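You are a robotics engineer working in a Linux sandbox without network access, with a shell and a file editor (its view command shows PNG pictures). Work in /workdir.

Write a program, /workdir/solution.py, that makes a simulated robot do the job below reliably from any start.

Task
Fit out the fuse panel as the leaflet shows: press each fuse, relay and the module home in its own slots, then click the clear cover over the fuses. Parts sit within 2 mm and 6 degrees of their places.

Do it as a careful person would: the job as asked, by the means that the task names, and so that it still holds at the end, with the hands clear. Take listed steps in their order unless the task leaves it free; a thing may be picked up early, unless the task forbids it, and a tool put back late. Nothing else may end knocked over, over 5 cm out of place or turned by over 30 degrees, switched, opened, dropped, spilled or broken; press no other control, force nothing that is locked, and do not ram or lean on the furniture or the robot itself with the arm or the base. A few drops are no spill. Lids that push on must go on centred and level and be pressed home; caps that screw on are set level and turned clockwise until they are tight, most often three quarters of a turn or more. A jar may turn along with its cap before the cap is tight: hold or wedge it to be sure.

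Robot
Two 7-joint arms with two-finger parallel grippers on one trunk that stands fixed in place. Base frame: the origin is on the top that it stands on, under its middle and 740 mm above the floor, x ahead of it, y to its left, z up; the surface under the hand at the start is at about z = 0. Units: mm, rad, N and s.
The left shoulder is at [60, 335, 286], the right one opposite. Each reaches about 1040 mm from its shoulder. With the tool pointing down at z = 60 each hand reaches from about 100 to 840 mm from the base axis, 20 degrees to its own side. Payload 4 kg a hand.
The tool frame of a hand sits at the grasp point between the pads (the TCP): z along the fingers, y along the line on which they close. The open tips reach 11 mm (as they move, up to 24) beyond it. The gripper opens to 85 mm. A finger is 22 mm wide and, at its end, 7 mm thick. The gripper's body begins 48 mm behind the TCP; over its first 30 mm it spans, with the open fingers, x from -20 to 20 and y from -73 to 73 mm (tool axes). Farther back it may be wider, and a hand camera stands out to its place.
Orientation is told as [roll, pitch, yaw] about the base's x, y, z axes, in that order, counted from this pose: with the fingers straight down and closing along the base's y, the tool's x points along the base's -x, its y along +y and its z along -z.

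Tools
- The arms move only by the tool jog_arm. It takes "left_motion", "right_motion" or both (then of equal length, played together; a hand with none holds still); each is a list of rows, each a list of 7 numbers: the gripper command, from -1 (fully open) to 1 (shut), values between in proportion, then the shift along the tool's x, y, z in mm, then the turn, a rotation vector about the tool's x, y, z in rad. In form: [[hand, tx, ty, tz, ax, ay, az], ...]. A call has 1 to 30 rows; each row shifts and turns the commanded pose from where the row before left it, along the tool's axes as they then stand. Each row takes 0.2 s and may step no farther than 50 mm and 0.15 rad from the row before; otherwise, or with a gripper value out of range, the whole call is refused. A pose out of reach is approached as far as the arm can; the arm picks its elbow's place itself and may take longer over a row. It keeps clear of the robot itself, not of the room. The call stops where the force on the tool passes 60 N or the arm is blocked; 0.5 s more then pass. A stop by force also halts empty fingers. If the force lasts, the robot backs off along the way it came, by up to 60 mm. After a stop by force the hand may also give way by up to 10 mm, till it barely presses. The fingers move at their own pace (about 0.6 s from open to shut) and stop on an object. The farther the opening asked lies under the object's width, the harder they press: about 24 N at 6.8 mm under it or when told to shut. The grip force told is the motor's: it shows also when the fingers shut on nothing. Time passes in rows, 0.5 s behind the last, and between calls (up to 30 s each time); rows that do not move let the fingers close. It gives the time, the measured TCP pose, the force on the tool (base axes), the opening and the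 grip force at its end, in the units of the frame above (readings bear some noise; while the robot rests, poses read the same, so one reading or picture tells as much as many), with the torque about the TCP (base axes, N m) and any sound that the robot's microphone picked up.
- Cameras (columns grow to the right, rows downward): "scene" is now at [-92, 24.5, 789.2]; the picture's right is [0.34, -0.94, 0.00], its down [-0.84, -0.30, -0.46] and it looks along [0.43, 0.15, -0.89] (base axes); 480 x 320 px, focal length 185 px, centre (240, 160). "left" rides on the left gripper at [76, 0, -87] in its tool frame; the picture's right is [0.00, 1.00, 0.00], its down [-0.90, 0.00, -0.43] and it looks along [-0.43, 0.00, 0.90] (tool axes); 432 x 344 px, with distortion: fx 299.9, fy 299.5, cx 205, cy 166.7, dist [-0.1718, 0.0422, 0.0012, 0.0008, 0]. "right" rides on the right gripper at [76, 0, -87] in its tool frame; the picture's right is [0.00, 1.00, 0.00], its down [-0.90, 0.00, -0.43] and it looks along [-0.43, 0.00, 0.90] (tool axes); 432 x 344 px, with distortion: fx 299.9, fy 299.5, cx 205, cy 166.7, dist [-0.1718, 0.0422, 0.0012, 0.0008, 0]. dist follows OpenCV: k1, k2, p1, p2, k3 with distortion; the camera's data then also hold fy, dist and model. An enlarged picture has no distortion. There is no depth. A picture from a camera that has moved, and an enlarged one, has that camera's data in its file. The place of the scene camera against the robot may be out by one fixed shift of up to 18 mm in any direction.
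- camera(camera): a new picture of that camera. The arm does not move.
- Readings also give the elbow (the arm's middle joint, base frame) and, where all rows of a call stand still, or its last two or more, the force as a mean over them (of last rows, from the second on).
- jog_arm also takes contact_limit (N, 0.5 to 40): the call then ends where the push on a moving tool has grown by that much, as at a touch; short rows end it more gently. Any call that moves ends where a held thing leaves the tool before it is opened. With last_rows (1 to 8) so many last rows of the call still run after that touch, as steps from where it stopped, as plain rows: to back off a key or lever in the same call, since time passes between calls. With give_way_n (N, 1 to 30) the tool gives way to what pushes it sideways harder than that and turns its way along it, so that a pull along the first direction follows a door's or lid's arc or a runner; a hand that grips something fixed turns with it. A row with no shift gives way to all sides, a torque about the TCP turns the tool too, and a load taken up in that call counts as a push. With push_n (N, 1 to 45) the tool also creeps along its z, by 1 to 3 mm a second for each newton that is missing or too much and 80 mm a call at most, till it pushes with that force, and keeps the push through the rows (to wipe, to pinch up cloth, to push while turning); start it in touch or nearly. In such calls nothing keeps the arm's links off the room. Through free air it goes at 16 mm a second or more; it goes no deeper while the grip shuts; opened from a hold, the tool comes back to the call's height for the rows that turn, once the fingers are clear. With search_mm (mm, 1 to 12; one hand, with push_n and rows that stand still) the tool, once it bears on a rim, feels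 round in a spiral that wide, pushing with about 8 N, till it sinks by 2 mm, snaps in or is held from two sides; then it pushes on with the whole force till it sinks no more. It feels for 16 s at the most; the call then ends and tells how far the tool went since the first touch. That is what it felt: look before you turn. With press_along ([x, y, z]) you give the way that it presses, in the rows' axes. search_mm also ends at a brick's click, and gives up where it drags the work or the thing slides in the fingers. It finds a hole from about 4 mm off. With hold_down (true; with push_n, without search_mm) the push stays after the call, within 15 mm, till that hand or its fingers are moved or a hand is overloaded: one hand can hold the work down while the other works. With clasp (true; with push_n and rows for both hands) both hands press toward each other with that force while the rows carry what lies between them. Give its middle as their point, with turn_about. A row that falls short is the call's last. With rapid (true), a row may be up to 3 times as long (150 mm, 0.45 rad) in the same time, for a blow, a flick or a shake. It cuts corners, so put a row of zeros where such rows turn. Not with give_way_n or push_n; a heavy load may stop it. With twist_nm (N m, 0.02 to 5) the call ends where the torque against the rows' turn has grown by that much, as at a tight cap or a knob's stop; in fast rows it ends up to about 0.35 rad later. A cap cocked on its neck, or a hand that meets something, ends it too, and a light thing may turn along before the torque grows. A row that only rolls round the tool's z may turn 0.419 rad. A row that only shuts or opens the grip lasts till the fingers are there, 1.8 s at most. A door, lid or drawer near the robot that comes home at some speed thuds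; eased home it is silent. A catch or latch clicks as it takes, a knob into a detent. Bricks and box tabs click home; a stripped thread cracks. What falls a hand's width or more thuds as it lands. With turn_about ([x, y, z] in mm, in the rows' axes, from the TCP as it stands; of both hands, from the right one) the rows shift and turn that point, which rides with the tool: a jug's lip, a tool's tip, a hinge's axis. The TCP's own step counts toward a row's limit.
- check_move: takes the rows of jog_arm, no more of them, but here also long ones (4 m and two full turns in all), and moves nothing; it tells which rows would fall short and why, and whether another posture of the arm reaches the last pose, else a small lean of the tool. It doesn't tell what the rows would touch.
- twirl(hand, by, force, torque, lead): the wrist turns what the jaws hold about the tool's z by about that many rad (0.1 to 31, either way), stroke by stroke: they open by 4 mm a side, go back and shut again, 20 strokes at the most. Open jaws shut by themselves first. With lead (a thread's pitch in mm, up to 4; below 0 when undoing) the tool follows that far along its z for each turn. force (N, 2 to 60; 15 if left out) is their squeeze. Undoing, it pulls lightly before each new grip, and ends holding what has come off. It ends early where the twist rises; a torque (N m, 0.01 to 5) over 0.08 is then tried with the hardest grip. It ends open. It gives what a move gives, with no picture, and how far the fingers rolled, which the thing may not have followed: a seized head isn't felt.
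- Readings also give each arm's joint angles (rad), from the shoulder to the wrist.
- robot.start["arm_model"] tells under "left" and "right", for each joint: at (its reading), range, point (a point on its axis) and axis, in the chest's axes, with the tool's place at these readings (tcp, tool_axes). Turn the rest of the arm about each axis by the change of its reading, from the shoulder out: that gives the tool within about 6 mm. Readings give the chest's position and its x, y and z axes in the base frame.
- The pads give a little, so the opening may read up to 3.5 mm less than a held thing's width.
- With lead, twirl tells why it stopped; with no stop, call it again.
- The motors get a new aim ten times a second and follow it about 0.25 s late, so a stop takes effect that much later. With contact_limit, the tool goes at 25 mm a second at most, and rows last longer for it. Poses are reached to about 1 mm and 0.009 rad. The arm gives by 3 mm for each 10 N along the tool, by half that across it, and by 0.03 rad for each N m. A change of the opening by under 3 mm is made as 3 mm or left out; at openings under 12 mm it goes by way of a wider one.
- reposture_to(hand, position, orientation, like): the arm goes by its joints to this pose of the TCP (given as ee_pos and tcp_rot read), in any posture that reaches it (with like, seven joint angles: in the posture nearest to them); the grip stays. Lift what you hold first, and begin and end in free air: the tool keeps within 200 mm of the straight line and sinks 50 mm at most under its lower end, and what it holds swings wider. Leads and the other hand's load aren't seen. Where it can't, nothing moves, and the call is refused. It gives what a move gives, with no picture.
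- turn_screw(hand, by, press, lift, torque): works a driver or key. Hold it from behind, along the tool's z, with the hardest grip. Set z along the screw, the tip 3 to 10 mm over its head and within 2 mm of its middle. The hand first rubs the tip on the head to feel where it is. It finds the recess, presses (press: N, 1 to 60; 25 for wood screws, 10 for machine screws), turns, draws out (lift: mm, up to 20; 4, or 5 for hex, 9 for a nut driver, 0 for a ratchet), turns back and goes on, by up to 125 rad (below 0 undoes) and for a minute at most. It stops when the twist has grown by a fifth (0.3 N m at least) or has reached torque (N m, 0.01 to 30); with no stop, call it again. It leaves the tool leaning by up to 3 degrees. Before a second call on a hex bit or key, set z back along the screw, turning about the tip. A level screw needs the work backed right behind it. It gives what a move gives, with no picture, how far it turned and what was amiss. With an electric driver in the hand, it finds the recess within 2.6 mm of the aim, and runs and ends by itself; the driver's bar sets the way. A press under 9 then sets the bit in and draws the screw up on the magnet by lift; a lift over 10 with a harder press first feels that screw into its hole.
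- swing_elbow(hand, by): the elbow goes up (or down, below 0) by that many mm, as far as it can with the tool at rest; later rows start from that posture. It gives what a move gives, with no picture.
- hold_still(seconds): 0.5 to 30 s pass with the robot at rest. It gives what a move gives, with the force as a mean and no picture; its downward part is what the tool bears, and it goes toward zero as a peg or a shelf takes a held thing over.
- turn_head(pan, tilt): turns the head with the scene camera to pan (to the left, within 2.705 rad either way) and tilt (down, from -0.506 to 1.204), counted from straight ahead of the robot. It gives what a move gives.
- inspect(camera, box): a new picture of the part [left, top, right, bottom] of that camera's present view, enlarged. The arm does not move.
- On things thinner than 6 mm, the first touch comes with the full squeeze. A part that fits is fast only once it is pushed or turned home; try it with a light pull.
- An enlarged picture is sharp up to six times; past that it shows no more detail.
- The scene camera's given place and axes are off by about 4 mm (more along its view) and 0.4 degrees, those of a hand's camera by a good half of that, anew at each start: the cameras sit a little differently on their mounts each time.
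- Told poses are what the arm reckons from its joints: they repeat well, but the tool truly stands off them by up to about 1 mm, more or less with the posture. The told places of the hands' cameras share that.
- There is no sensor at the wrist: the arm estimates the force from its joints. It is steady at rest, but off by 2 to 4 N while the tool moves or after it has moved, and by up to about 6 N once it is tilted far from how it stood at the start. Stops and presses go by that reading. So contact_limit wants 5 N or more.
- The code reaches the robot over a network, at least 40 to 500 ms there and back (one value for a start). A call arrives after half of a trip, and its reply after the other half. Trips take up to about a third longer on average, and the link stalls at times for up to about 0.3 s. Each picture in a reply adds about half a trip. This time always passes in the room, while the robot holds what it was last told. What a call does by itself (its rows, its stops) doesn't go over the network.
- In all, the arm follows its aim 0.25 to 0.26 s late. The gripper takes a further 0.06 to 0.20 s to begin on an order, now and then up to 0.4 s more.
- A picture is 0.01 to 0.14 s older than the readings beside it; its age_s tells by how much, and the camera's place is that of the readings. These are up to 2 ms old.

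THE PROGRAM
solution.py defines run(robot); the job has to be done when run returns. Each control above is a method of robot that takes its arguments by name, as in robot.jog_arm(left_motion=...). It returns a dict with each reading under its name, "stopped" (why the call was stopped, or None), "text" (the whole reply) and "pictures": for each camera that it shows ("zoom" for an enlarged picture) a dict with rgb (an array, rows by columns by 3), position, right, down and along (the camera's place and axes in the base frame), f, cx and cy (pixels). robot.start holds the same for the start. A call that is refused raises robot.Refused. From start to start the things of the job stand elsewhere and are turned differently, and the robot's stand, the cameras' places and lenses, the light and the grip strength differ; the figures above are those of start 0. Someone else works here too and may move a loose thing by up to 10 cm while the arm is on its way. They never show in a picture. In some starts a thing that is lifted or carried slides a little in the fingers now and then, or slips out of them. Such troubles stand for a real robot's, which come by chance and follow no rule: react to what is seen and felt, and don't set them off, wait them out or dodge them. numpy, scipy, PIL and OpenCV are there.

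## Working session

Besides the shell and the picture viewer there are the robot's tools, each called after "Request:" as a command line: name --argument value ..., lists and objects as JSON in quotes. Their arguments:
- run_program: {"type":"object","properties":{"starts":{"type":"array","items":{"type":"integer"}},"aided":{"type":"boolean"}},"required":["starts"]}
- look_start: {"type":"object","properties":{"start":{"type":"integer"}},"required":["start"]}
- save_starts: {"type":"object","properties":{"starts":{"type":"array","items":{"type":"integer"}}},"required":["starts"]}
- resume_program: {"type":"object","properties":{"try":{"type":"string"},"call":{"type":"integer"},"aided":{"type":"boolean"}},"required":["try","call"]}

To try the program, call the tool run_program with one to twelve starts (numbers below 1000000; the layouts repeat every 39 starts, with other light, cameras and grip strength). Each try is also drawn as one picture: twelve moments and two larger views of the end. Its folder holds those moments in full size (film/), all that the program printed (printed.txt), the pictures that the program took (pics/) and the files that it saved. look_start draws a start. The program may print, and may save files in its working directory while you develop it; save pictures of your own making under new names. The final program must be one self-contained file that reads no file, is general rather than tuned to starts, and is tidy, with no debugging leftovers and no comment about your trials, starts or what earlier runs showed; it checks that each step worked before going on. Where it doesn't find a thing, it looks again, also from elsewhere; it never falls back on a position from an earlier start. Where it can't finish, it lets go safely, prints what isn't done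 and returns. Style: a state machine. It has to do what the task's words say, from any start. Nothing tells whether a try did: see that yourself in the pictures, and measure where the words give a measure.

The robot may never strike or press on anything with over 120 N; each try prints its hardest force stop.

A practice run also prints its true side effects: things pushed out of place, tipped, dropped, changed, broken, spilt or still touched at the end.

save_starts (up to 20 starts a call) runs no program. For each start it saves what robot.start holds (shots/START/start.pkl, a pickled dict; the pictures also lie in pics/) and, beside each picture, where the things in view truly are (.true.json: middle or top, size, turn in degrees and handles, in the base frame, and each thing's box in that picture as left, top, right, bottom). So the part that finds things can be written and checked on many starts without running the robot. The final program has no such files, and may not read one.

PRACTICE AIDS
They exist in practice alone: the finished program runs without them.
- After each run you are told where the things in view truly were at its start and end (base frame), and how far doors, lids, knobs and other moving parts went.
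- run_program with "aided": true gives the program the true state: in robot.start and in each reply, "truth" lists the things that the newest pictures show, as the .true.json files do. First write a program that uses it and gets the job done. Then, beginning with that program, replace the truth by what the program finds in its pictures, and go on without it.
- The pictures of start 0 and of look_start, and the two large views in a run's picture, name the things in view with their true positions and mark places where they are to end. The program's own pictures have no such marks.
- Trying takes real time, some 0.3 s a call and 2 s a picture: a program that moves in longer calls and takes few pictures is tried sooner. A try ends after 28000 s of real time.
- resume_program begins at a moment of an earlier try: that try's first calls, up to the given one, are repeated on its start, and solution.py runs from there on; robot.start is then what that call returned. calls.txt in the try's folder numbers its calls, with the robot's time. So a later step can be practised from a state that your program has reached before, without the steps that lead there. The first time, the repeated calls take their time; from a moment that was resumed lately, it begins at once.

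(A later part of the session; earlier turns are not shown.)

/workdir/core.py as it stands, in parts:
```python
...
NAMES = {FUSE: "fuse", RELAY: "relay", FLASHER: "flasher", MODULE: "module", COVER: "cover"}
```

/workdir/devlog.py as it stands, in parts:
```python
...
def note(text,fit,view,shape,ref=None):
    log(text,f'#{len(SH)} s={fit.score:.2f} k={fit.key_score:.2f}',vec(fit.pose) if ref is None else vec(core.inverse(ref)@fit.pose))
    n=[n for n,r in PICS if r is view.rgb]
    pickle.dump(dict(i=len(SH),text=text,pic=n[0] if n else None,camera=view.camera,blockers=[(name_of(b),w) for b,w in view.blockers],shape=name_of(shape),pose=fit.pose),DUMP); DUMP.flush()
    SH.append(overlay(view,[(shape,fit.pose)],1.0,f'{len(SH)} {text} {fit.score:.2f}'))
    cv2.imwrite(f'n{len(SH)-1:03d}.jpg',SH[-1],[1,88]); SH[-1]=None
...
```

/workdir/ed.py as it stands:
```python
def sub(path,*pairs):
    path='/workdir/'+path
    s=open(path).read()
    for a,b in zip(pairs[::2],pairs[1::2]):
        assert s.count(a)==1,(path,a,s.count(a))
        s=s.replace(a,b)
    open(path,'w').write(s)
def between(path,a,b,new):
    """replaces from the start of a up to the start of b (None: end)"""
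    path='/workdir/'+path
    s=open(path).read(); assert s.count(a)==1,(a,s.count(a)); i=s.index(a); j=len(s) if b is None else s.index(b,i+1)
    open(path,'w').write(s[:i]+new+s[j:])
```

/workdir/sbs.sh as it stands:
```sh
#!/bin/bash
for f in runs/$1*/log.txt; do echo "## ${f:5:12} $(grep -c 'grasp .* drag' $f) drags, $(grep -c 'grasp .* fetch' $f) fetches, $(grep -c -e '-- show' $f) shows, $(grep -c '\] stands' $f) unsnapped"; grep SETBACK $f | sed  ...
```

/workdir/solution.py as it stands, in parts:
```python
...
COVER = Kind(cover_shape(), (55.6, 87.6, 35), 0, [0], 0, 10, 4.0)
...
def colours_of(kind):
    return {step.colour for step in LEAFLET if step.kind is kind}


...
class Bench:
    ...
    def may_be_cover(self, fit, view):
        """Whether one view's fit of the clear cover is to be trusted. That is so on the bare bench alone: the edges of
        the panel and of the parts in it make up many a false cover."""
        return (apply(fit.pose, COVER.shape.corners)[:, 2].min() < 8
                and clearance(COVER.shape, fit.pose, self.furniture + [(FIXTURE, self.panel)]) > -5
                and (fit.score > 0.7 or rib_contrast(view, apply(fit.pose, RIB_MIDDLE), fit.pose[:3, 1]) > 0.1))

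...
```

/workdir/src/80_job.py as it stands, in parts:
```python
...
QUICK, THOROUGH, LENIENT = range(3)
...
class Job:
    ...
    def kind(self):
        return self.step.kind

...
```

```bash
cd /workdir && sed -n 1270,1680p solution.py
```

```text
def drags_of(thing):
    """The ways to set the shut fingertips on a part, to drag it out of a tight place."""
    body = apply(thing.pose, thing.kind.centre + CELLS * thing.kind.size / 0.9)
    found = []
    for heading, lean, along in itertools.product(np.arange(12) * PI / 6, (0, 0.3, 0.6, 0.85, 1.1, -0.5), (0, 1, -1)):
        place = thing.place + along * (3.5 if lean else 9) * toward(heading)
        place[2] = body[length(body[:, :2] - place[:2]) < (6 if lean else 11), 2].max(initial=thing.place[2])
        tool = pointing_down(place, heading) @ fingertip(0, lean, 50)
        cost = (50 if thing.kind is COVER else 9) + abs(lean) + 3 * (lean > 0.7) + abs(along)
        found.append(Grasp(DRAG, tool, 0, body, Z, cost))
        found[-1].off_centre = (place - thing.place) * bool(lean)
    return found


def laying_down(kind, held):
    """The turn of the tool, from pointing down, that brings a held part nearest to its usual resting pose, and the
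    angle that is still missing then. The tool can't lean as far toward its camera as away from it, and leans farther
    when it holds the cover high up: a cover that lay on its back then ends upright or at least on end."""
    ups = [Z] if kind is COVER else [X, -X] + [Y, -Y] * (kind is RELAY)
    if kind is FLASHER:
        ups = [side * unit((held[2, :3] + 1e-3 * held[0, :3]) * (1, 1, 0)) for side in (1, -1)]
    most = MOST_LEAN + 0.5 * (kind is COVER and held[2, 2] > 0 and apply(held, kind.centre)[2] > 25)
    options = []
    for side in ups:
        up = held[:3, :3] @ side
        angle, axis = np.arccos(np.clip(-up[2], -1, 1)), unit(np.cross(up, -Z) + 1e-6 * Y)
        lean = min(angle, most + 0.3 * min(axis[1], 0))
        options.append((axis * lean, angle - lean))
    return min(options, key=lambda option: option[1] + 0.1 * length(option[0]))


def pinched(kind, held):
    """The nearest pose in which a part sits square and centred between the pads."""
    across = held[1, :3]
    square = np.where(np.abs(across) == np.abs(across).max(), across, 0)
    if kind is FLASHER and not square[2]:
        square = across * (1, 1, 0)
    middle = apply(held, kind.shape.middle)
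    return pose(middle * (1, 0, 1)) @ turn(np.cross(held[:3, :3] @ unit(square), Y), 1) @ pose(-middle) @ held


def plug_grip(kind, part, cover, closing, lean):
    """The tool's pose with the fingers over the top `cover` mm of a part, closing as near along `closing` as the
    part's sides allow."""
    sides = {RELAY: (X, Y, -X, -Y), FLASHER: (closing @ part[:3, :3] * (1, 1, 0),)}.get(kind, (X, -X))
    side = max((part[:3, :3] @ unit(side) for side in sides), key=lambda side: side @ closing)
    square = frame(apply(part, Z * (kind.height - cover)), np.cross(side, -part[:3, 2]), -part[:3, 2])
    return square @ fingertip(kind.size[0], lean)


# ------------------------------------------------------------------------------------------------ the state machine

LAPS, ROUNDS_PER_LAP, SEARCHES_PER_LAP = 2, 24, 2
HIGH = 320
QUICK, THOROUGH, LENIENT = range(3)
TILES = sorted(itertools.product((-185, 0, 175), (-300, -100, 100, 300)), key=lambda tile: abs(tile[1] - 40))
OUTER_TILES = list(itertools.product((100, -130), (-500, 520)))


class Job:
    """Each state is a method that returns the next state. A state that finds its step gone wrong raises Setback."""

    def __init__(self, robot):
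        self.robot, self.readings = robot, dict(robot.start)
        self.left, self.right = self.hands = [Hand(robot, self.readings, name) for name in ("left", "right")]
        self.bench = Bench()
        self.rounds, self.vain_searches = collections.Counter(), collections.Counter()
        self.setbacks_in_a_row = 0
        self.failed_grasps, self.poor_views, self.false_finds = [], [], []
        self.step = self.thing = self.grasp = self.last_seen = None
        self.holder = self.held = self.own_fit = None
        self.plug_tries, self.right_ahead = 0, 0.0

    def run(self):
        state = self.prepare
        while state:
            try:
                state = state()
            except (Setback, self.robot.Refused) as setback:
                print(f"{self.step.name if self.step else 'setting up'}: {setback}")
                self.setbacks_in_a_row += 1
                state = self.recover if self.setbacks_in_a_row < 8 else self.finish

    @property
    def kind(self):
        return self.step.kind

    @property
    def seat(self):
        return self.bench.seat(self.step)

    def other(self, hand):
        return self.right if hand is self.left else self.left

    # ------------------------------------------------------------------------------------------------ getting about

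    def way(self, hand, goal, *onward):
        """A clear route to a goal, if the arm can go it and on through the further poses. A part is carried low as
        long as it is sure to sit well in the fingers."""
        bench, shape = self.bench, whole_hand_shape(round(hand.asked_opening, -1))
        laden = hand is self.holder and hand.is_holding and not self.setbacks_in_a_row

        def room(tool):
            return clearance(shape, tool, bench.tall_obstacles)

        def passes_over(tool):
            low = bench.low_obstacles(tool[:3, 3]) + [(BENCH_TOP, shift(z=20))]
            return min(clearance(shape, tool, low), clearance(self.kind.shape, tool @ self.held, low)) > 14

        if all(hand.spans(tool) for tool in (goal, *onward)):
            needed = min(20, room(hand.pose), room(goal)) - 2
            for height in (75, 95, 115) * laden + (145, 215) * (bench.sheet is not None) + (HIGH,):
                route = hand.route(goal, height)
                tools = subdivided(route[:-1], 30)
                if all(room(tool) > needed and (height > 120 or passes_over(tool)) for tool in tools):
                    if hand.reaches([*route, *onward]):
                        return route
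        return None

    def send(self, hand, goal):
        route = self.way(hand, goal)
        if not route:
            self.park(hand)
            route = self.way(hand, goal)
        if not route:
            raise Setback(f"the {hand.name} hand has no way to where it is needed")
        hand.travel(route)

    def park(self, hand):
        if not hand.is_at(hand.rest):
            hand.travel(self.way(hand, hand.rest) or hand.route(hand.rest, HIGH))
            hand.untwist()

    def look_over(self, place, radius, turned=0.0):
        """Takes the handiest hand above a place and looks at it; None if no hand gets there."""
        options, obstacles = [], self.bench.tall_obstacles
        ground = place + rectangle(140, 140, 3)
        for hand, standoff, roll in itertools.product(self.hands, (50, -10, 120), np.arange(-3, 5) * PI / 4):
            heading = heading_of(place - hand.shoulder) + roll
            tool = pointing_down(place + standoff * toward(heading) + 200 * Z, heading)
            hidden = FEET.hides(ground, apply(tool, hand.mount[:3, 3])).sum()
            cost = (0.3 * abs(roll - turned) + 0.02 * abs(standoff - 50) + 0.5 * hidden
                    + apart(hand.pose, tool)[0] / 400)
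            if hand.spans(tool, 10):
                options.append((cost, hand, tool))
        for _, hand, tool in sorted(options, key=lambda option: option[0]):
            if clearance(whole_hand_shape(85), tool, obstacles) > 25:
                self.park(self.other(hand))
                hand.asked_opening = 85
                route = self.way(hand, tool)
                if route:
                    hand.travel(route)
                    return hand, hand.look(place, radius, obstacles)
        return None, None

    # ------------------------------------------------------------------------------------------------------ finding

    def prepare(self):
        for hand in self.hands:
            for heading in (0, 1.2, -1.2):
                hand.travel(hand.route(hand.rest @ turn(Z, heading), HIGH))
                if hand.calibrate():
                    break
            else:
                raise Setback(f"the {hand.name} camera does not make out its fingers")
            self.park(hand)
        return self.find_panel

    def scene_view(self, place=None, radius=None):
        picture = self.robot.camera(camera="scene")["pictures"]["scene"]
        view = View(picture, told_camera(picture))
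        if place is not None:
            picture = enlarged(self.robot, "scene", view.project(place), radius / view.pixel_size(place))
        return View(picture, told_camera(picture))

    def find_panel(self):
        """Finds the panel and its leaflet with the head's camera, and measures the panel with a hand's."""
        bench, spread = self.bench, (30, 30, 3, 0.005, 0.005, 0.1)
        for pan in (None, 0.0, 0.6, -0.6):
            if pan is not None:
                self.robot.turn_head(pan=pan, tilt=1.1)
            for place in panel_places(self.scene_view())[:3]:
                view = self.scene_view(place, 170)
                panel = search(PANEL, [view], [pose(place) @ turn(Z, angle) for angle in (0, 0.1, -0.1)], 45, spread)[0]
                if panel.score < 0.35:
                    continue
                view = self.scene_view(apply(panel.pose, (340, 0, 130)), 380)
                guesses = [panel.pose @ shift(245, y) @ turn(Z, angle)
                           for y in (-90, 0, 90) for angle in (0, 0.1, -0.1)]
                sheet = search(SHEET, [view], guesses, 70, spread)[0]
                bench.panel, bench.sheet = panel.pose, sheet.pose
                _, view = self.look_over(panel.pose[:3, 3] * (1, 1, 0), 135)
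                guess = pose(panel.pose[:3, 3] * (1, 1, 0)) @ turn(Z, heading_of(panel.pose[:3, 0]))
                close = search(PANEL, [view] if view else [], [guess], 30, (20, 20, 1, 0.003, 0.003, 0.05))[0]
                if close.score > 0.5 and sheet.score > 0.35:
                    bench.panel, bench.sheet = close.pose, pose((close.pose - panel.pose)[:3, 3]) @ sheet.pose
                    return self.survey
                for hand in self.hands:
                    self.park(hand)
                bench.panel = bench.sheet = None
        raise Setback("the panel and its leaflet are not to be seen")

    def missing(self, kind):
        """The colours of the parts of a kind that are still to be found."""
        wanted = collections.Counter(step.colour for step in LEAFLET if step.kind is kind)
        return wanted - collections.Counter(thing.colour for thing in self.bench.things if thing.kind is kind)

    def sweep(self, tile, care=QUICK, turned=0.0):
        """Looks over one tile of the bench and adds the parts that it shows to the known ones: those that are missing,
        and any bigger one that has come to lie next to the present step's part."""
        bench, thorough = self.bench, care > QUICK
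        hand, view = self.look_over(tile, 150, turned)
        if not hand:
            return
        share, sides = 0.4 if thorough else 1, 6 if care == LENIENT else 2
        sightings = [(spots(view, tile, 140, size, share * contrast, sides), size, kinds)
                     for size, contrast, kinds in SPOT_SIZES]
        for places, size, kinds in [(red_patches(view, tile, 140, share * 0.16), 60, (MODULE,)), *sightings]:
            looks = 0
            for place in places:
                colour = colour_at(view, place + CELLS * size / 3)
                next_to = self.last_seen is not None and length((place - self.last_seen)[:2]) < 70
                likely = [kind for kind in kinds if next_to and kind is not FUSE or colour in self.missing(kind)
                          or self.missing(kind) and (thorough or kind in (FUSE, MODULE))]
                outside = SURROUNDINGS.clearance(apply(inverse(bench.panel), [place]))[0] < -2
                if likely and looks < 12 and not outside and not bench.explains(place, colour, view.eye, thorough):
                    looks += 1
                    self.identify(hand, place, likely, care)

    def identify(self, hand, place, kinds, care):
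        """Takes a close look at a spot, and notes the part that it turns out to be."""
        bench = self.bench
        doubted = [thing for thing in bench.loose if thing.covers(place, apply(hand.pose, hand.mount[:3, 3]))]
        view = hand.look(place, max(kind.radius for kind in kinds) * 1.3 + 8, bench.obstacles(place, *doubted))
        best = None
        for odd in (False, True)[:1 + (care > QUICK or FUSE in kinds)]:
            for kind in kinds:
                for footing in bench.footings(kind, view, place):
                    fit = recognise(kind, view, footing, odd)
                    if not best or fit.merit > best[1].merit + 0.05 * odd:
                        best = kind, fit
            if best[1].score > 0.72:
                break
        kind, fit = best
        thing = Thing(kind, colour_of(view, kind, fit.pose), bench.settled(kind, fit.pose, view.eye))
        if self.believes(thing, fit, view, care):
            bench.loose = [known for known in bench.loose
                           if known.kind is not kind or length(known.place - thing.place) > kind.radius / 2] + [thing]

    def believes(self, thing, fit, view, care):
        """Whether a fit shows a part that is new. Its contacts, or its contrast to all round it, make that sure;
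        the shaded walls of the holders' pockets and of the panel's sockets look much like fuses. The flasher's can
        mirrors its surroundings, so its outline has to do."""
        bench, kind = self.bench, thing.kind
        plain = standing_out(view, kind, fit.pose)
        vividness = np.percentile(colours_at(view, apply(fit.pose, kind.centre + CELLS * kind.size))[1], 90)
        if kind is FUSE:
            keyed = fit.score > 0.66 and fit.key_score > 0.75 or bench.in_socket(thing) and vividness > 0.17
        else:
            keyed = fit.key_score > 0.5 and (plain > 0.02 or kind is not COVER)
        sure = keyed or fit.merit + min(plain, 0.5) > 1.25
        like_fixture = kind is FUSE and (thing.colour in ("red", "orange") or bench.in_socket(thing))
        likely = (plain > 0.1 and (not like_fixture or care == LENIENT and vividness > 0.28)
                  or kind is FLASHER and fit.score > 0.8)
        known = bench.explains(thing.place, thing.colour, view.eye, sure)
        in_glare = thing.colour == "white" or thing.colour not in colours_of(kind) and fit.score > 0.75
        if in_glare and care > QUICK and kind is self.kind and fit.key_score > 0.5:
            thing.colour, likely = self.step.colour, True
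        misses = sum(false.kind is kind and length(false.place - thing.place) < 6 for false in self.false_finds)
        least = 0.55 if kind is FUSE or thing.colour in self.missing(kind) else 0.7 if keyed else 0.8
        good = (fit.score > least and (sure and (misses < 2 or care == LENIENT) or likely and not misses)
                and thing.colour in colours_of(kind) and not known and (kind is not COVER or bench.may_be_cover(fit, view)))
        return good

    def circle(self, tile):
        """Looks at a tile from four sides for the cover, which shows little but its white rib where it lies on
        other things; tells whether it is there."""
        bench = self.bench
        looks = [self.look_over(tile, 170, turned) for turned in np.arange(-1, 3) * PI / 2]
        views = [view for hand, view in looks if hand]
        bars = white_bars(views, tile, bench.obstacles(tile)) if len(views) > 1 else []
        for fit in sorted((cover_round(bar, views) for bar in bars), key=lambda fit: -fit.merit):
            if min(fit.score, fit.key_score) > 0.52 and clearance(COVER.shape, fit.pose, bench.tall_obstacles) > -5:
                bench.loose.append(Thing(COVER, self.step.colour, fit.pose))
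                return True
        return False

    def survey(self):
        for tile in TILES:
            if any(self.missing(step.kind) for step in LEAFLET):
                self.sweep(apply(self.bench.panel, (*tile, 0)))
        return self.choose

    def look_round(self):
        self.sweep(self.last_seen * (1, 1, 0))
        return self.choose

    def wanted(self):
        """The known loose parts that suit the present step."""
        return [thing for thing in self.bench.loose if thing.suits(self.step)]

    def seek(self):
        """Looks for the present step's part, from where it was last seen outward, and then more closely."""
        tiles = [apply(self.bench.panel, (*tile, 0)) for tile in TILES + OUTER_TILES]
        if self.last_seen is not None:
            tiles = sorted([self.last_seen * (1, 1, 0), *tiles], key=lambda tile: length(tile - self.last_seen))
        near = [(tile, care, 0) for care in (QUICK, THOROUGH) for tile in tiles[:2] if self.last_seen is not None]
        passes = ((QUICK, 0), (THOROUGH, PI / 2), (LENIENT, -PI / 2))
        for tile, care, turned in near + [(tile, care, turned) for care, turned in passes for tile in tiles]:
            if not (self.kind is COVER and care == THOROUGH and self.circle(tile)):
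                self.sweep(tile, care, turned + self.vain_searches[self.step] * PI / 4)
            if self.wanted():
                return self.approach
        self.vain_searches[self.step] += 1
        raise Setback("the part is nowhere to be seen")

    def choose(self):
        """Takes up the first open step of the leaflet. One that keeps failing gets a second lap after the others.
        The cover comes last, and goes on only over a full set of fuses."""
        laps = {step: max(self.rounds[step] // ROUNDS_PER_LAP, self.vain_searches[step] // SEARCHES_PER_LAP)
                for step in self.bench.open_steps}
        fuses_in = all(step.kind is not FUSE for step in laps)
        steps = [step for step in laps if laps[step] < LAPS and (fuses_in or step.kind is not COVER)]
        if not steps:
            return self.finish
        first = min(steps, key=lambda step: (step.kind is COVER, laps[step]))
        if first is not self.step:
            self.step, self.last_seen, self.failed_grasps, self.poor_views = first, None, [], []
        self.rounds[self.step] += 1
        self.thing = self.holder = None
        self.plug_tries = self.setbacks_in_a_row = 0
        return self.approach if self.wanted() else self.seek

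    # ------------------------------------------------------------------------------------------------------ picking

    def seatings(self, hand, held):
        """The part's poses in its seat that the hand reaches while holding it so, the handiest first."""
        seats = [self.seat @ flip for flip in self.kind.flips]
        seats = [seat for seat in seats
                 if all(hand.spans(shift(z=height) @ seat @ inverse(held), 4) for height in (0, self.kind.reach + 45))]
        return sorted(seats, key=lambda seat: abs(hand.bearings(seat @ inverse(held))[3]))

    def can_plug(self, hand):
        grips = [plug_grip(self.kind, np.eye(4), self.kind.plug_cover, X, lean) for lean in PLUG_LEANS]
        return any(self.seatings(hand, inverse(grip)) for grip in grips)

    def plug_lean(self, taker, held):
        """The least lean of the taker's grip with which it reaches the seat, for a part that the giver holds so."""
        for lean in PLUG_LEANS:
            grip = plug_grip(self.kind, held, self.kind.plug_cover, -taker.side * Z, lean)
            seats = self.seatings(taker, inverse(grip) @ held)
            if seats and (not lean or abs(taker.bearings(seats[0] @ inverse(held) @ grip)[3]) < 2.4):
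                return lean
        return None

    def effort(self, hand, grasp, thing):
        """What it takes a hand to carry a grasp through to its purpose; None if it can't."""
        held = inverse(grasp.tool) @ thing.pose
        if not hand.spans(grasp.tool) or grasp.purpose == PLUG and not self.seatings(hand, held):
            return None
        lean = self.plug_lean(self.other(hand), held) if grasp.purpose == OFFER else 0
        if lean is None:
            return None
        hidden = self.bench.hidden_share(thing, apply(grasp.vantage(thing.kind), hand.mount[:3, 3]))
        poor_views = sum(np.dot(apart(grasp.tool, tool), (1, 40)) < 50 for tool in self.poor_views)
        return grasp.cost + hand.strain(grasp.tool) ** 2 + 4 * abs(lean) + 8 * max(hidden - 0.3, 0) + 3 * poor_views

    def go_for(self, things, purposes):
        """Chooses a grasp for one of the parts and goes to just above it; tells whether there is one."""
        options = [(self.effort(hand, grasp, thing), hand, grasp, thing) for thing in things
                   for grasp in self.bench.grasps(thing) if grasp.purpose in purposes for hand in self.hands]
        options = [option for option in options if option[0] is not None]
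        for _, hand, grasp, thing in sorted(options, key=lambda option: option[0]):
            if not grasp.fit_in(thing, self.bench.obstacles(thing.place, thing)):
                continue
            if any(np.dot(apart(grasp.tool, tool), (1, 20)) < 5 for tool in self.failed_grasps):
                continue
            self.park(self.other(hand))
            hand.asked_opening = min(85, max(grasp.opening + 14, 40))
            route = self.way(hand, grasp.tool @ shift(z=-70), grasp.tool)
            if route:
                self.thing, self.grasp, self.holder, self.last_seen = thing, grasp, hand, thing.place
                hand.travel(route)
                return True
        return False

    def approach(self):
        return self.pick if self.go_for(self.wanted(), (PLUG, OFFER, FETCH, DRAG)) else self.make_room

    def make_room(self):
        """Takes a neighbour away from a part that is hemmed in. Meanwhile the neighbour's step is the present one."""
        present, hemmed = self.step, self.wanted()[0]
        for neighbour in self.bench.neighbours(hemmed):
            self.step = next((step for step in self.bench.open_steps if neighbour.suits(step)), None)
            if self.step and self.go_for([neighbour], (FETCH, DRAG)):
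                return self.pick
        self.step, self.thing, self.last_seen, self.failed_grasps = present, hemmed, hemmed.place, []
        raise Setback("there is no way to take the part")

    def look_closely(self, hand, thing):
        """Measures a loose part anew; tells whether it lies about as it was thought to."""
        kind, before = thing.kind, thing.pose
        view = hand.look(apply(before, kind.shape.middle), kind.radius + 10, self.bench.obstacles(thing.place, thing))
        tilt = 0.04 if np.abs(before[2, :3]).max() > 0.99 else 0.2
        fit = search(kind.shape, [view], rolled(kind, before), 7, (3, 3, 2, tilt, tilt, 0.1))[0]
        if fit.score < 0.7:
            others = [recognise(kind, view, footing, odd) for odd in (False, True)
                      for footing in self.bench.footings(kind, view, thing.place)]
            others = [other for other in others if kind is not COVER or self.bench.may_be_cover(other, view)]
```

```bash
cd /workdir && sed -n 1680,2031p solution.py
```

```text
            others = [other for other in others if kind is not COVER or self.bench.may_be_cover(other, view)]
            fit = max([fit] + others, key=lambda fit: fit.merit)
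        colourless = kind is FUSE and fit.key_score < 0.7 and colour_of(view, kind, fit.pose) == "grey"
        self.poor_views += [self.grasp.tool] * bool(fit.score < 0.6 or colourless)
        if fit.score < 0.45 or colourless:
            self.false_finds.append(thing)
            raise Setback("the part is no longer there")
        thing.pose = self.bench.settled(kind, fit.pose, view.eye)
        return apart(thing.pose, before, kind.centre)[0] < 9 and thing.pose[:3, 2] @ before[:3, 2] > 0.95

    def pick(self):
        thing, hand, planned = self.thing, self.holder, self.grasp
        if hand.move(planned.vantage(thing.kind), pace=5, contact_limit=8):
            self.failed_grasps.append(planned.tool)
            raise Setback("the hand met something")
        as_thought = self.look_closely(hand, thing)
        alike = [grasp for grasp in self.bench.grasps(thing)
                 if (grasp.purpose, grasp.width) == (planned.purpose, planned.width)]
        grasp = min(alike, key=lambda grasp: np.dot(apart(grasp.tool, planned.tool), (1, 40)), default=None)
        if not as_thought or not grasp or not grasp.fit_in(thing, self.bench.obstacles(thing.place, thing)):
            hand.move(hand.pose @ shift(z=-30))
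            return self.choose if as_thought else self.look_round
        earlier, self.failed_grasps = self.failed_grasps, self.failed_grasps + [planned.tool, grasp.tool]
        hand.grip(grasp.opening)
        hand.move(grasp.tool @ shift(z=-28))
        hand.move(grasp.tool @ shift(z=-6), pace=4, contact_limit=8)
        if grasp.purpose == DRAG:
            self.grasp = grasp
            return self.drag
        if apart(hand.pose, grasp.tool)[0] < 8:
            hand.move(grasp.tool, pace=2, contact_limit=8)
        if apart(hand.pose, grasp.tool)[0] > (6.5 if earlier else 2.5):
            raise Setback("the fingers met something")
        hand.grip(0)
        if not max(grasp.width - 3.5, 2.5) < hand.opening < grasp.width + 2:
            self.false_finds += [thing] * (hand.opening < 2.5)
            hand.grip(grasp.opening)
            raise Setback("the fingers did not shut on the part")
        self.held = pinched(thing.kind, inverse(hand.pose) @ thing.pose)
        self.bench.loose.remove(thing)
        self.thing, self.failed_grasps = None, earlier
        if hand.move(shift(z=15) @ hand.pose, shift(z=15) @ hand.pose @ shift(z=-35), pace=10) or not hand.is_holding:
            raise Setback("the part did not come up with the hand")
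        return {PLUG: self.show, OFFER: self.hand_over, FETCH: self.put_down}[grasp.purpose]

    def drag(self):
        """Presses lightly on the part with the fingertips and draws it into the open."""
        thing, hand, tool = self.thing, self.holder, self.grasp.tool
        obstacles = self.bench.tall_obstacles + self.bench.low_obstacles(thing.place, thing, within=300)
        for way in self.bench.ways_out(thing, self.grasp.off_centre):
            tools = subdivided([tool, pose(way) @ tool], 5)
            if hand.spans(tools[-1]) and all(clearance(whole_hand_shape(0), on, obstacles) > 0.8 for on in tools):
                hand.move(shift(z=-4) @ tool, pace=2, contact_limit=5)
                hand.jog([np.zeros(6)] * 3 + rows_through(subdivided([tool, tools[-1]], 3)), push_n=8,
                         press_along=[float(value) for value in -tool[2, :3]])
                hand.move(shift(z=45) @ hand.pose, pace=10)
                self.bench.loose.remove(thing)
                self.bench.tight_places.append(thing.place)
                self.last_seen = thing.place + way
                return self.look_round
        raise Setback("there is no room to drag the part")

    def put_down(self):
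        """Lays the held part on a free piece of bench, where it can be taken in a better way. After a setback it may
        hang far out of the fingers, so then it is lowered from higher up and let go wherever it touches."""
        hand, kind = self.holder, self.kind
        doubt = 1.5 * kind.radius * bool(self.setbacks_in_a_row)
        self.park(self.other(hand))
        fit = self.fit_in_hand([self.own_view()], self.held)
        self.held = fit.pose if fit.score > 0.5 else self.held
        lean, _ = laying_down(kind, self.held)
        outline = np.vstack([apply(self.held, kind.shape.corners), hand.shape.corners])
        keeps_on = self.rounds[self.step] < 3 and self.can_plug(hand if kind is COVER else self.other(hand))
        places = self.bench.free_places([hand] if keeps_on else self.hands)
        for share, place, roll in itertools.product((1, 0.6, 0), places[:40:4], (0, 1, -1, 2, -2, 3)):
            tool = pointing_down((0, 0, 0), heading_of(place - hand.shoulder) + roll) @ turn(lean, share)
            middle = apply(tool @ self.held, kind.centre)
            tool = pose(place - (*middle[:2], apply(tool, outline)[:, 2].min())) @ tool
            room = clearance(whole_hand_shape(round(hand.opening + 10)), shift(z=8) @ tool, self.bench.obstacles(place))
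            route = room > 3 and self.way(hand, shift(z=40 + doubt) @ tool, tool)
            if route:
                hand.travel(route)
                if not hand.move(shift(z=8) @ tool, pace=2.5, contact_limit=8):
                    hand.move(shift(z=-1) @ tool, pace=2, contact_limit=5)
                elif not doubt:
                    self.bench.taken_places.append(place)
                    raise Setback("the part met something on its way down")
                hand.grip(min(85, hand.opening + 12))
                hand.move(hand.pose @ shift(z=-45), pace=10)
                self.last_seen = place
                return self.look_round
        raise Setback("there is no free place for the part")

    # ------------------------------------------------------------------------------------------------- handing over

    def own_view(self):
        return self.holder.look_in_hand(apply(self.held, self.kind.shape.middle), self.kind.radius + 8)

    def fit_in_hand(self, views, guess):
        """The held part's pose in the tool's frame, also where it has slid or turned between the fingers."""
        kind, spread = self.kind, (3, 0.1, 3, 0.003, 0.2, 0.003)
        guess = pinched(kind, guess)
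        fit = refine(kind.shape, views, guess, spread, 1.5)
        if fit.score < 0.7:
            middle = apply(guess, kind.shape.middle)
            sight = unit(middle - views[0].eye)
            guesses = [pinched(kind, pose(middle + sight * depth) @ turn(Y, angle) @ pose(-middle) @ guess)
                       for angle in np.arange(-4, 5) * 0.13 for depth in (-4, 0, 4)]
            fits = search(kind.shape, views, guesses, 10, (3, 0.5, 3, 0.003, 0.2, 0.003), sight, keep=4)
            fit = max(fit, refine(kind.shape, views, pinched(kind, fits[0].pose), spread, 1.0),
                      key=lambda fit: fit.merit)
        return fit

    def measure_held(self, views):
        """Takes the held part's pose, and the turn that its contacts show, from views in the holder's frame."""
        kind, fit = self.kind, self.fit_in_hand(views, self.held)
        if len(kind.rolls) > 1:
            fits = [refine(kind.shape, views, guess, (1, 0.1, 1, 0.003, 0.03, 0.003), 1.5)
                    for guess in rolled(kind, fit.pose)]
            fit = max(fits, key=lambda fit: fit.merit)
        colours = {colour_of(view, kind, fit.pose) for view in views[::-1]}
        if fit.score < 0.4:
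            raise Setback("the part can't be made out in the fingers")
        self.held = fit.pose
        if fit.score > 0.6 and colours & colours_of(kind) & HUES.keys() and self.step.colour not in colours:
            raise Setback("the part in the fingers has another colour")

    def watch_held(self, giver, taker):
        """Measures the held part with both cameras, once each has seen where the other hand's pads really are.
        Returns the taker's pose in the giver's frame. How far the right hand stands ahead of where the left one
        reckons it to be is kept for the times when a big part hides the pads."""
        kind, lens = self.kind, inverse(giver.mount)
        middle = apply(self.holder.pose @ self.held, kind.shape.middle)
        tips = apply(taker.pose, Z * (tip_depth(taker.opening) - 8))
        from_giver = giver.look_in_hand(apply(inverse(giver.pose), (middle + tips) / 2),
                                        kind.radius + 8 + length(middle - tips) / 3)
        from_taker = taker.look_in_hand(apply(inverse(taker.pose), middle), kind.radius + 10)
        between = inverse(giver.pose) @ shift(giver.side * self.right_ahead) @ taker.pose
        part = [(kind.shape, lens @ (between if self.holder is taker else np.eye(4)) @ self.held)]
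        view = from_giver.moved(lens, part)
        guesses = [shift(x, y) @ lens @ between for x in np.arange(-2, 3) * 2.2 for y in np.arange(-5, 6) * 0.8]
        fit = max((refine(taker.looks, [view], guess, (1.5, 1.5, 0.02, 0.001, 0.001, 0.002), 2.0, lens @ between)
                   for guess in guesses), key=lambda fit: fit.score)
        if fit.score > 0.55:
            between = giver.mount @ fit.pose
            self.right_ahead = giver.side * (giver.pose @ between - taker.pose)[0, 3]
        if self.holder is giver:
            view = from_taker.moved(lens @ between, part)
            fit = refine(giver.looks, [view], lens, (0.2, 0.2, 1.5, 0.001, 0.001, 0.002), 2.0)
            between = inverse(fit.pose) @ lens @ between if fit.score > 0.35 else between
        into = np.eye(4) if self.holder is giver else inverse(between)
        self.measure_held([from_giver.moved(into, [(taker.looks, into @ between)]),
                           from_taker.moved(into @ between, [(giver.looks, into)])])
        if self.holder is taker:
            self.own_fit = refine(kind.shape, [from_taker], self.held, (1, 0.1, 1, 0.003, 0.02, 0.003), 1.5)
        return between

    def offering_pose(self, giver):
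        """The hands meet at a right angle, both leaning back a little, which keeps their wrists well bent."""
        place = apply(self.bench.panel, MEETING_PLACE + 14 * giver.side * Y)
        return pose(place) @ turn(Y, 0.4) @ frame((0, 0, 0), (0, giver.side, -1), (0, -giver.side, -1))

    def hand_over(self):
        giver, kind = self.holder, self.kind
        taker = self.other(giver)
        closing, lean = giver.side * Z, self.plug_lean(taker, self.held) or 0
        askew = heading_of(plug_grip(kind, self.held, kind.plug_cover, closing, lean)[:3, 2])
        self.send(giver, self.offering_pose(giver) @ turn(Z, -askew))
        self.measure_held([self.own_view()])
        if abs(self.held[2, 2]) > 0.5:
            raise Setback("the part has turned in the fingers")
        most_cover = kind.plug_cover + 4 * abs(lean)
        grip = giver.pose @ plug_grip(kind, self.held, most_cover, closing, lean)
        taker.asked_opening = kind.size[0] + 20
        self.send(taker, grip @ shift(z=-90))
        taker.move(grip @ shift(z=-most_cover - 7), pace=20)
        between = self.watch_held(giver, taker)
        for cover in np.arange(most_cover, 0.75 * most_cover, -0.2):
            grip = plug_grip(kind, self.held, cover, closing, lean)
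            if clearance(hand_shape(round(kind.size[0])), grip, [(giver.shape, np.eye(4))]) > 1.2:
                break
        else:
            raise Setback("too little of the part stands out of the fingers")
        taker.asked_opening = kind.size[0] + 12
        taker.move(taker.pose @ inverse(between) @ grip, pace=4, contact_limit=8)
        taker.grip(0)
        if not taker.is_holding or not kind.size[0] - 3.5 < taker.opening < kind.size[0] + 2.5:
            raise Setback("the other hand did not shut on the part")
        giver.grip(giver.opening + 14)
        self.holder, self.held = taker, inverse(grip) @ self.held
        giver.asked_opening = min(85, giver.asked_opening + 20)
        giver.move(giver.pose @ shift(z=-32), pace=12)
        return self.measure

    def show(self):
        """Brings a part that is held by its top before the other hand's camera."""
        hand, kind = self.holder, self.kind
        watcher = self.other(hand)
        post = self.offering_pose(watcher)
        tips = post @ frame((kind.plug_cover - kind.height - 5, 0, 20), watcher.side * Y, X)
        self.send(hand, tips @ shift(z=-tip_depth(hand.opening)))
        watcher.asked_opening = 85
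        self.send(watcher, post @ shift(z=-90))
        watcher.move(post @ shift(z=-25 - kind.size[0] / 2), pace=20)
        return self.measure

    def measure(self):
        watcher = self.other(self.holder)
        if not self.holder.is_holding:
            raise Setback("the part has left the fingers")
        self.watch_held(watcher, self.holder)
        watcher.move(watcher.pose @ shift(z=-60))
        self.park(watcher)
        return self.plug

    # ----------------------------------------------------------------------------------------------------- plugging

    def refit_panel(self, hand):
        """Measures the panel with the plugging hand's camera. Where few slots show, fitted parts serve as marks."""
        bench, shape, marks = self.bench, panel_shape(), {FUSE: FUSE, COVER: RELAY}.get(self.kind)
        standing = [(thing.kind.shape, thing.pose) for thing in bench.loose]
        for step in bench.fitted:
            if step.kind is marks:
                shape.include(marks.shape, step.seat)
            else:
                standing.append((step.kind.shape, bench.seat(step)))
        view = hand.look(self.seat[:3, 3], 75 if self.kind in (MODULE, COVER) else 45,
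                         [*standing, (self.kind.shape, hand.pose @ self.held)])
        level = pose(bench.panel[:3, 3] * (1, 1, 0)) @ turn(Z, heading_of(bench.panel[:3, 0]))
        fit = max((refine(shape, [view], shift(x, y) @ bench.panel, (2, 2, 0.3, 0.002, 0.002, 0.005), 2.0, level)
                   for x, y in itertools.product((0, -2, 2, -4, 4), (0, -2, 2))), key=lambda fit: fit.merit)
        if fit.score < 0.45:
            raise Setback("the panel is not where it was")
        bench.panel = fit.pose

    def has_slid(self):
        """Whether the part's edges have left the places where they were when it was measured."""
        view = self.own_view()
        fit = Fit(self.kind.shape, [view], self.own_fit.pose)
        return fit.cross_score < 0.55 * self.own_fit.cross_score

    def plug(self):
        """Lines the part up over its seat and pushes it in."""
        hand, kind = self.holder, self.kind
        clear = kind.reach or BLOCK_TOP - PANEL_TOP + FUSE.height
        seats = self.seatings(hand, self.held)
        if not seats:
            raise Setback("the hand does not reach the seat with the part held so")
        flip = inverse(self.seat) @ seats[0]

        def tool_at(height):
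            return self.seat @ shift(z=height) @ flip @ inverse(self.held)

        self.plug_tries += 1
        self.send(hand, tool_at(clear + 25))
        for gap in (9, 2.5):
            if self.plug_tries < 3 and self.has_slid():
                hand.move(tool_at(clear + 25))
                return self.show
            self.refit_panel(hand)
            if hand.move(tool_at(clear + gap), pace=5, contact_limit=8):
                raise Setback("something is in the way over the seat")
        grip_depth = apply(inverse(self.held), hand.shape.corners)[:, 2].min()
        if grip_depth > kind.height - 2.5 or self.held[2, 2] > -0.8 or clearance(
                hand.shape, tool_at(1), self.bench.low_obstacles(self.seat[:3, 3])) < 0:
            raise Setback("the part sits badly in the fingers")
        hand.locate()
        hand.heard = []
        hand.press(tool_at(0), kind.stall, (17, 21, 25))
        if not hand.snapped and not self.stands_in_seat():
            hand.move(shift(z=clear + 10) @ hand.pose, pace=5)
            if self.plug_tries > 3 or not hand.is_holding:
                raise Setback("the part does not go into its slots")
            return self.show
        hand.grip(max(13, hand.opening + 5))
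        hand.move(hand.pose @ shift(z=-kind.height - 6), pace=8)
        return self.press_home

    def stands_in_seat(self):
        """Whether the held part has gone so far into its slots that it will stay there by itself."""
        hand, kind = self.holder, self.kind
        view = self.own_view().moved(inverse(self.seat) @ hand.pose, [(PANEL, pose(-np.array(self.step.seat)))])
        now = inverse(self.seat) @ hand.pose @ self.held
        heading = turn(Z, round(heading_of(now[:3, 0]) / PI) * PI)
        fits = [refine(kind.shape, [view], shift(z=height) @ heading, (0.3, 0.3, 2, 0.02, 0.02, 0.01), 1.5)
                for height in np.arange(0, 13, 2.0)]
        fit = max(fits, key=lambda fit: fit.score)
        cocked = kind is COVER and fit.pose[2, 2] < np.cos(0.045)
        return fit.score > 0.5 and fit.pose[2, 3] < (1.5 if kind is FUSE else kind.stall + 2) and not cocked

    def press_home(self):
        """Presses on the part's top with shut fingers and feels whether it is all the way down. Till then it counts
        as loose, so that it is taken out and plugged in anew after a setback."""
        hand, kind = self.holder, self.kind
        self.last_seen = self.seat[:3, 3]
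        self.bench.loose.append(Thing(kind, self.step.colour, self.seat))
        top = pointing_down(apply(self.seat, Z * (kind.height - 0.8)), heading_of(hand.pose[:3, 0]))
        top = top @ fingertip(0, np.arcsin(hand.pose[2, 0]), 50)
        hand.move(shift(z=kind.stall + 6) @ top)
        hand.grip(0)
        hand.move(shift(z=-4) @ top, pace=2, contact_limit=5)
        height = hand.pose[2, 3] - top[2, 3]
        if -2.5 < height < kind.stall + 4:
            hand.press(top, max(height, 0), (25, 32, 40))
            height = hand.pose[2, 3] - top[2, 3]
        hand.move(shift(z=30) @ top)
        if abs(height) > (2.5 if hand.snapped else 1.0):
            raise Setback("the part is not home")
        self.bench.loose.pop()
        self.bench.fitted.append(self.step)
        return self.choose

    # ------------------------------------------------------------------------------------------- when things go wrong

    def recover(self):
        """Frees the hands; lays a held part down, and has a part that was lost or missed looked for anew."""
        if self.bench.panel is None or self.step is None:
            return self.survey if self.bench.panel is not None else self.prepare
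        keeper = self.holder if self.holder and self.thing is None and self.holder.is_holding else None
        if self.holder and not keeper and self.thing is None and self.holder.asked_opening == 0:
            self.last_seen = self.holder.pose[:3, 3]
        for hand in self.hands:
            if hand is not keeper and not hand.is_at(hand.rest):
                hand.grip(max(hand.asked_opening, hand.opening + 6))
                hand.move(hand.pose @ shift(z=-45), pace=10)
        if self.thing in self.bench.loose:
            self.bench.loose.remove(self.thing)
        self.thing, self.holder = None, keeper
        if keeper and self.setbacks_in_a_row < 5:
            keeper.move(shift(z=25) @ keeper.pose, pace=10)
            return self.put_down
        if keeper:
            keeper.set_down()
            self.last_seen = keeper.pose[:3, 3]
        return self.choose

    def finish(self):
        """Lets go, takes the hands away and tells what is left undone."""
        for hand in self.hands:
            try:
                if hand.is_holding:
                    hand.set_down()
                self.park(hand)
            except (Setback, self.robot.Refused) as setback:
                print(f"the {hand.name} hand could not be parked: {setback}")
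        undone = [step.name for step in self.bench.open_steps]
        print("Not done: " + ", ".join(undone) if undone else "The fuse panel is fitted out.")


def run(robot):
    Job(robot).run()
```

```bash
cd /workdir && sed -n 222,250p src/80_job.py; cat dev_main.py; cat sq.sh
```

```text
        likely = (plain > 0.1 and (not like_fixture or care == LENIENT and vividness > 0.28)
                  or kind is FLASHER and fit.score > 0.8)
        known = bench.explains(thing.place, thing.colour, view.eye, sure)
        in_glare = thing.colour == "white" or thing.colour not in colours_of(kind) and fit.score > 0.75
        if in_glare and care > QUICK and kind is self.kind and fit.key_score > 0.5:
            thing.colour, likely = self.step.colour, True
        misses = sum(false.kind is kind and length(false.place - thing.place) < 6 for false in self.false_finds)
        least = 0.55 if kind is FUSE or thing.colour in self.missing(kind) else 0.7 if keyed else 0.8
        good = (fit.score > least and (sure and (misses < 2 or care == LENIENT) or likely and not misses)
                and thing.colour in colours_of(kind) and not known and (kind is not COVER or bench.may_be_cover(fit, view)))
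        note(f"{'FOUND' if good else 'no'} {NAMES[kind]} {thing.colour} {np.round(LAST, 2)} p={plain:.2f} {thing.place.round()}", fit, view, kind.shape)
        return good

    def circle(self, tile):
        """Looks at a tile from four sides for the cover, which shows little but its white rib where it lies on
        other things; tells whether it is there."""
        bench = self.bench
        looks = [self.look_over(tile, 170, turned) for turned in np.arange(-1, 3) * PI / 2]
        views = [view for hand, view in looks if hand]
        bars = white_bars(views, tile, bench.obstacles(tile)) if len(views) > 1 else []
        for fit in sorted((cover_round(bar, views) for bar in bars), key=lambda fit: -fit.merit):
            log(keep(views, tile, fit))
            if min(fit.score, fit.key_score) > 0.52 and clearance(COVER.shape, fit.pose, bench.tall_obstacles) > -5:
                bench.loose.append(Thing(COVER, self.step.colour, fit.pose))
                return True
        return False

    def survey(self):
        for tile in TILES:
import sys,os; sys.path.insert(0,'/workdir')
import core,devlog
def run(robot): core.run(devlog.Wrap(robot))
./sbs.sh $1 | uniq -f1 -c | cut -c1-150 | sed 's/the \(left\|right\) hand did not get where it was sent (stopped in row [0-9]* (\(left\|right\) hand): the held.*/DROP/' | awk '{$1=$1};1' | grep -v DROP
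```

```bash
cd /workdir && python - <<'E'
from ed import sub
sub('src/80_job.py','''        good = (fit.score > least and (sure and (misses < 2 or care == LENIENT) or likely and not misses)
                and thing.colour in colours_of(kind) and not known and (kind is not COVER or bench.may_be_cover(fit, view)))
        note(f"{'FOUND' if good else 'no'} {NAMES''','''        convincing = fit.score > least and (sure and (misses < 2 or care == LENIENT) or likely and not misses)
        possible = thing.colour in colours_of(kind) and (kind is not COVER or bench.may_be_cover(fit, view))
        note(f"{'FOUND' if convincing and possible and not known else 'no'} {NAMES''')
sub('src/80_job.py','''fit, view, kind.shape)
        return good
''','''fit, view, kind.shape)
        return convincing and possible and not known
''')
E
python final.py && cp solution.py sol_v4.py && cp dev_main.py solution.py; grep -n "def keep" -A12 devlog.py src/*.py | head -30
```

```text
2031 lines
devlog.py:43:def keep(views,tile,fit):
devlog.py-44-    if MV and MV[-1]["views"][0]["rgb"] is views[0].rgb: return "next %.2f %.2f"%(fit.score,fit.key_score)
devlog.py-45-    note(f"CIRCLE {core.apply(fit.pose, core.COVER.centre).round()} up={fit.pose[2, 2]:.2f}", fit, views[-1], core.COVER.shape)
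devlog.py-46-    MV.append(dict(tile=tile,pose=fit.pose,truth=ROB[0].truth.get('fuse cover'),views=[dict(rgb=v.rgb,f=v.focal,cx=v.centre[0]+.5,cy=v.centre[1]+.5,camera=v.camera,tool=v.blockers[0][1]) for v in views]))
devlog.py-47-    pickle.dump(MV,open('circles.pkl','wb')); return 'truth',MV[-1]['truth'] and [MV[-1]['truth'][k] for k in ('centre','yaw','tilt')]
devlog.py-48-core.keep=keep
devlog.py-49-core.log,core.note,core.vec,core.show=log,note,vec,show
devlog.py-50-core.print=lambda t: print(t) if t.startswith(('Not done','The fuse')) else None
devlog.py-51-core.Hand.force=property(lambda s: np.array(s.readings[s.name+"_ft_force"],float))
```

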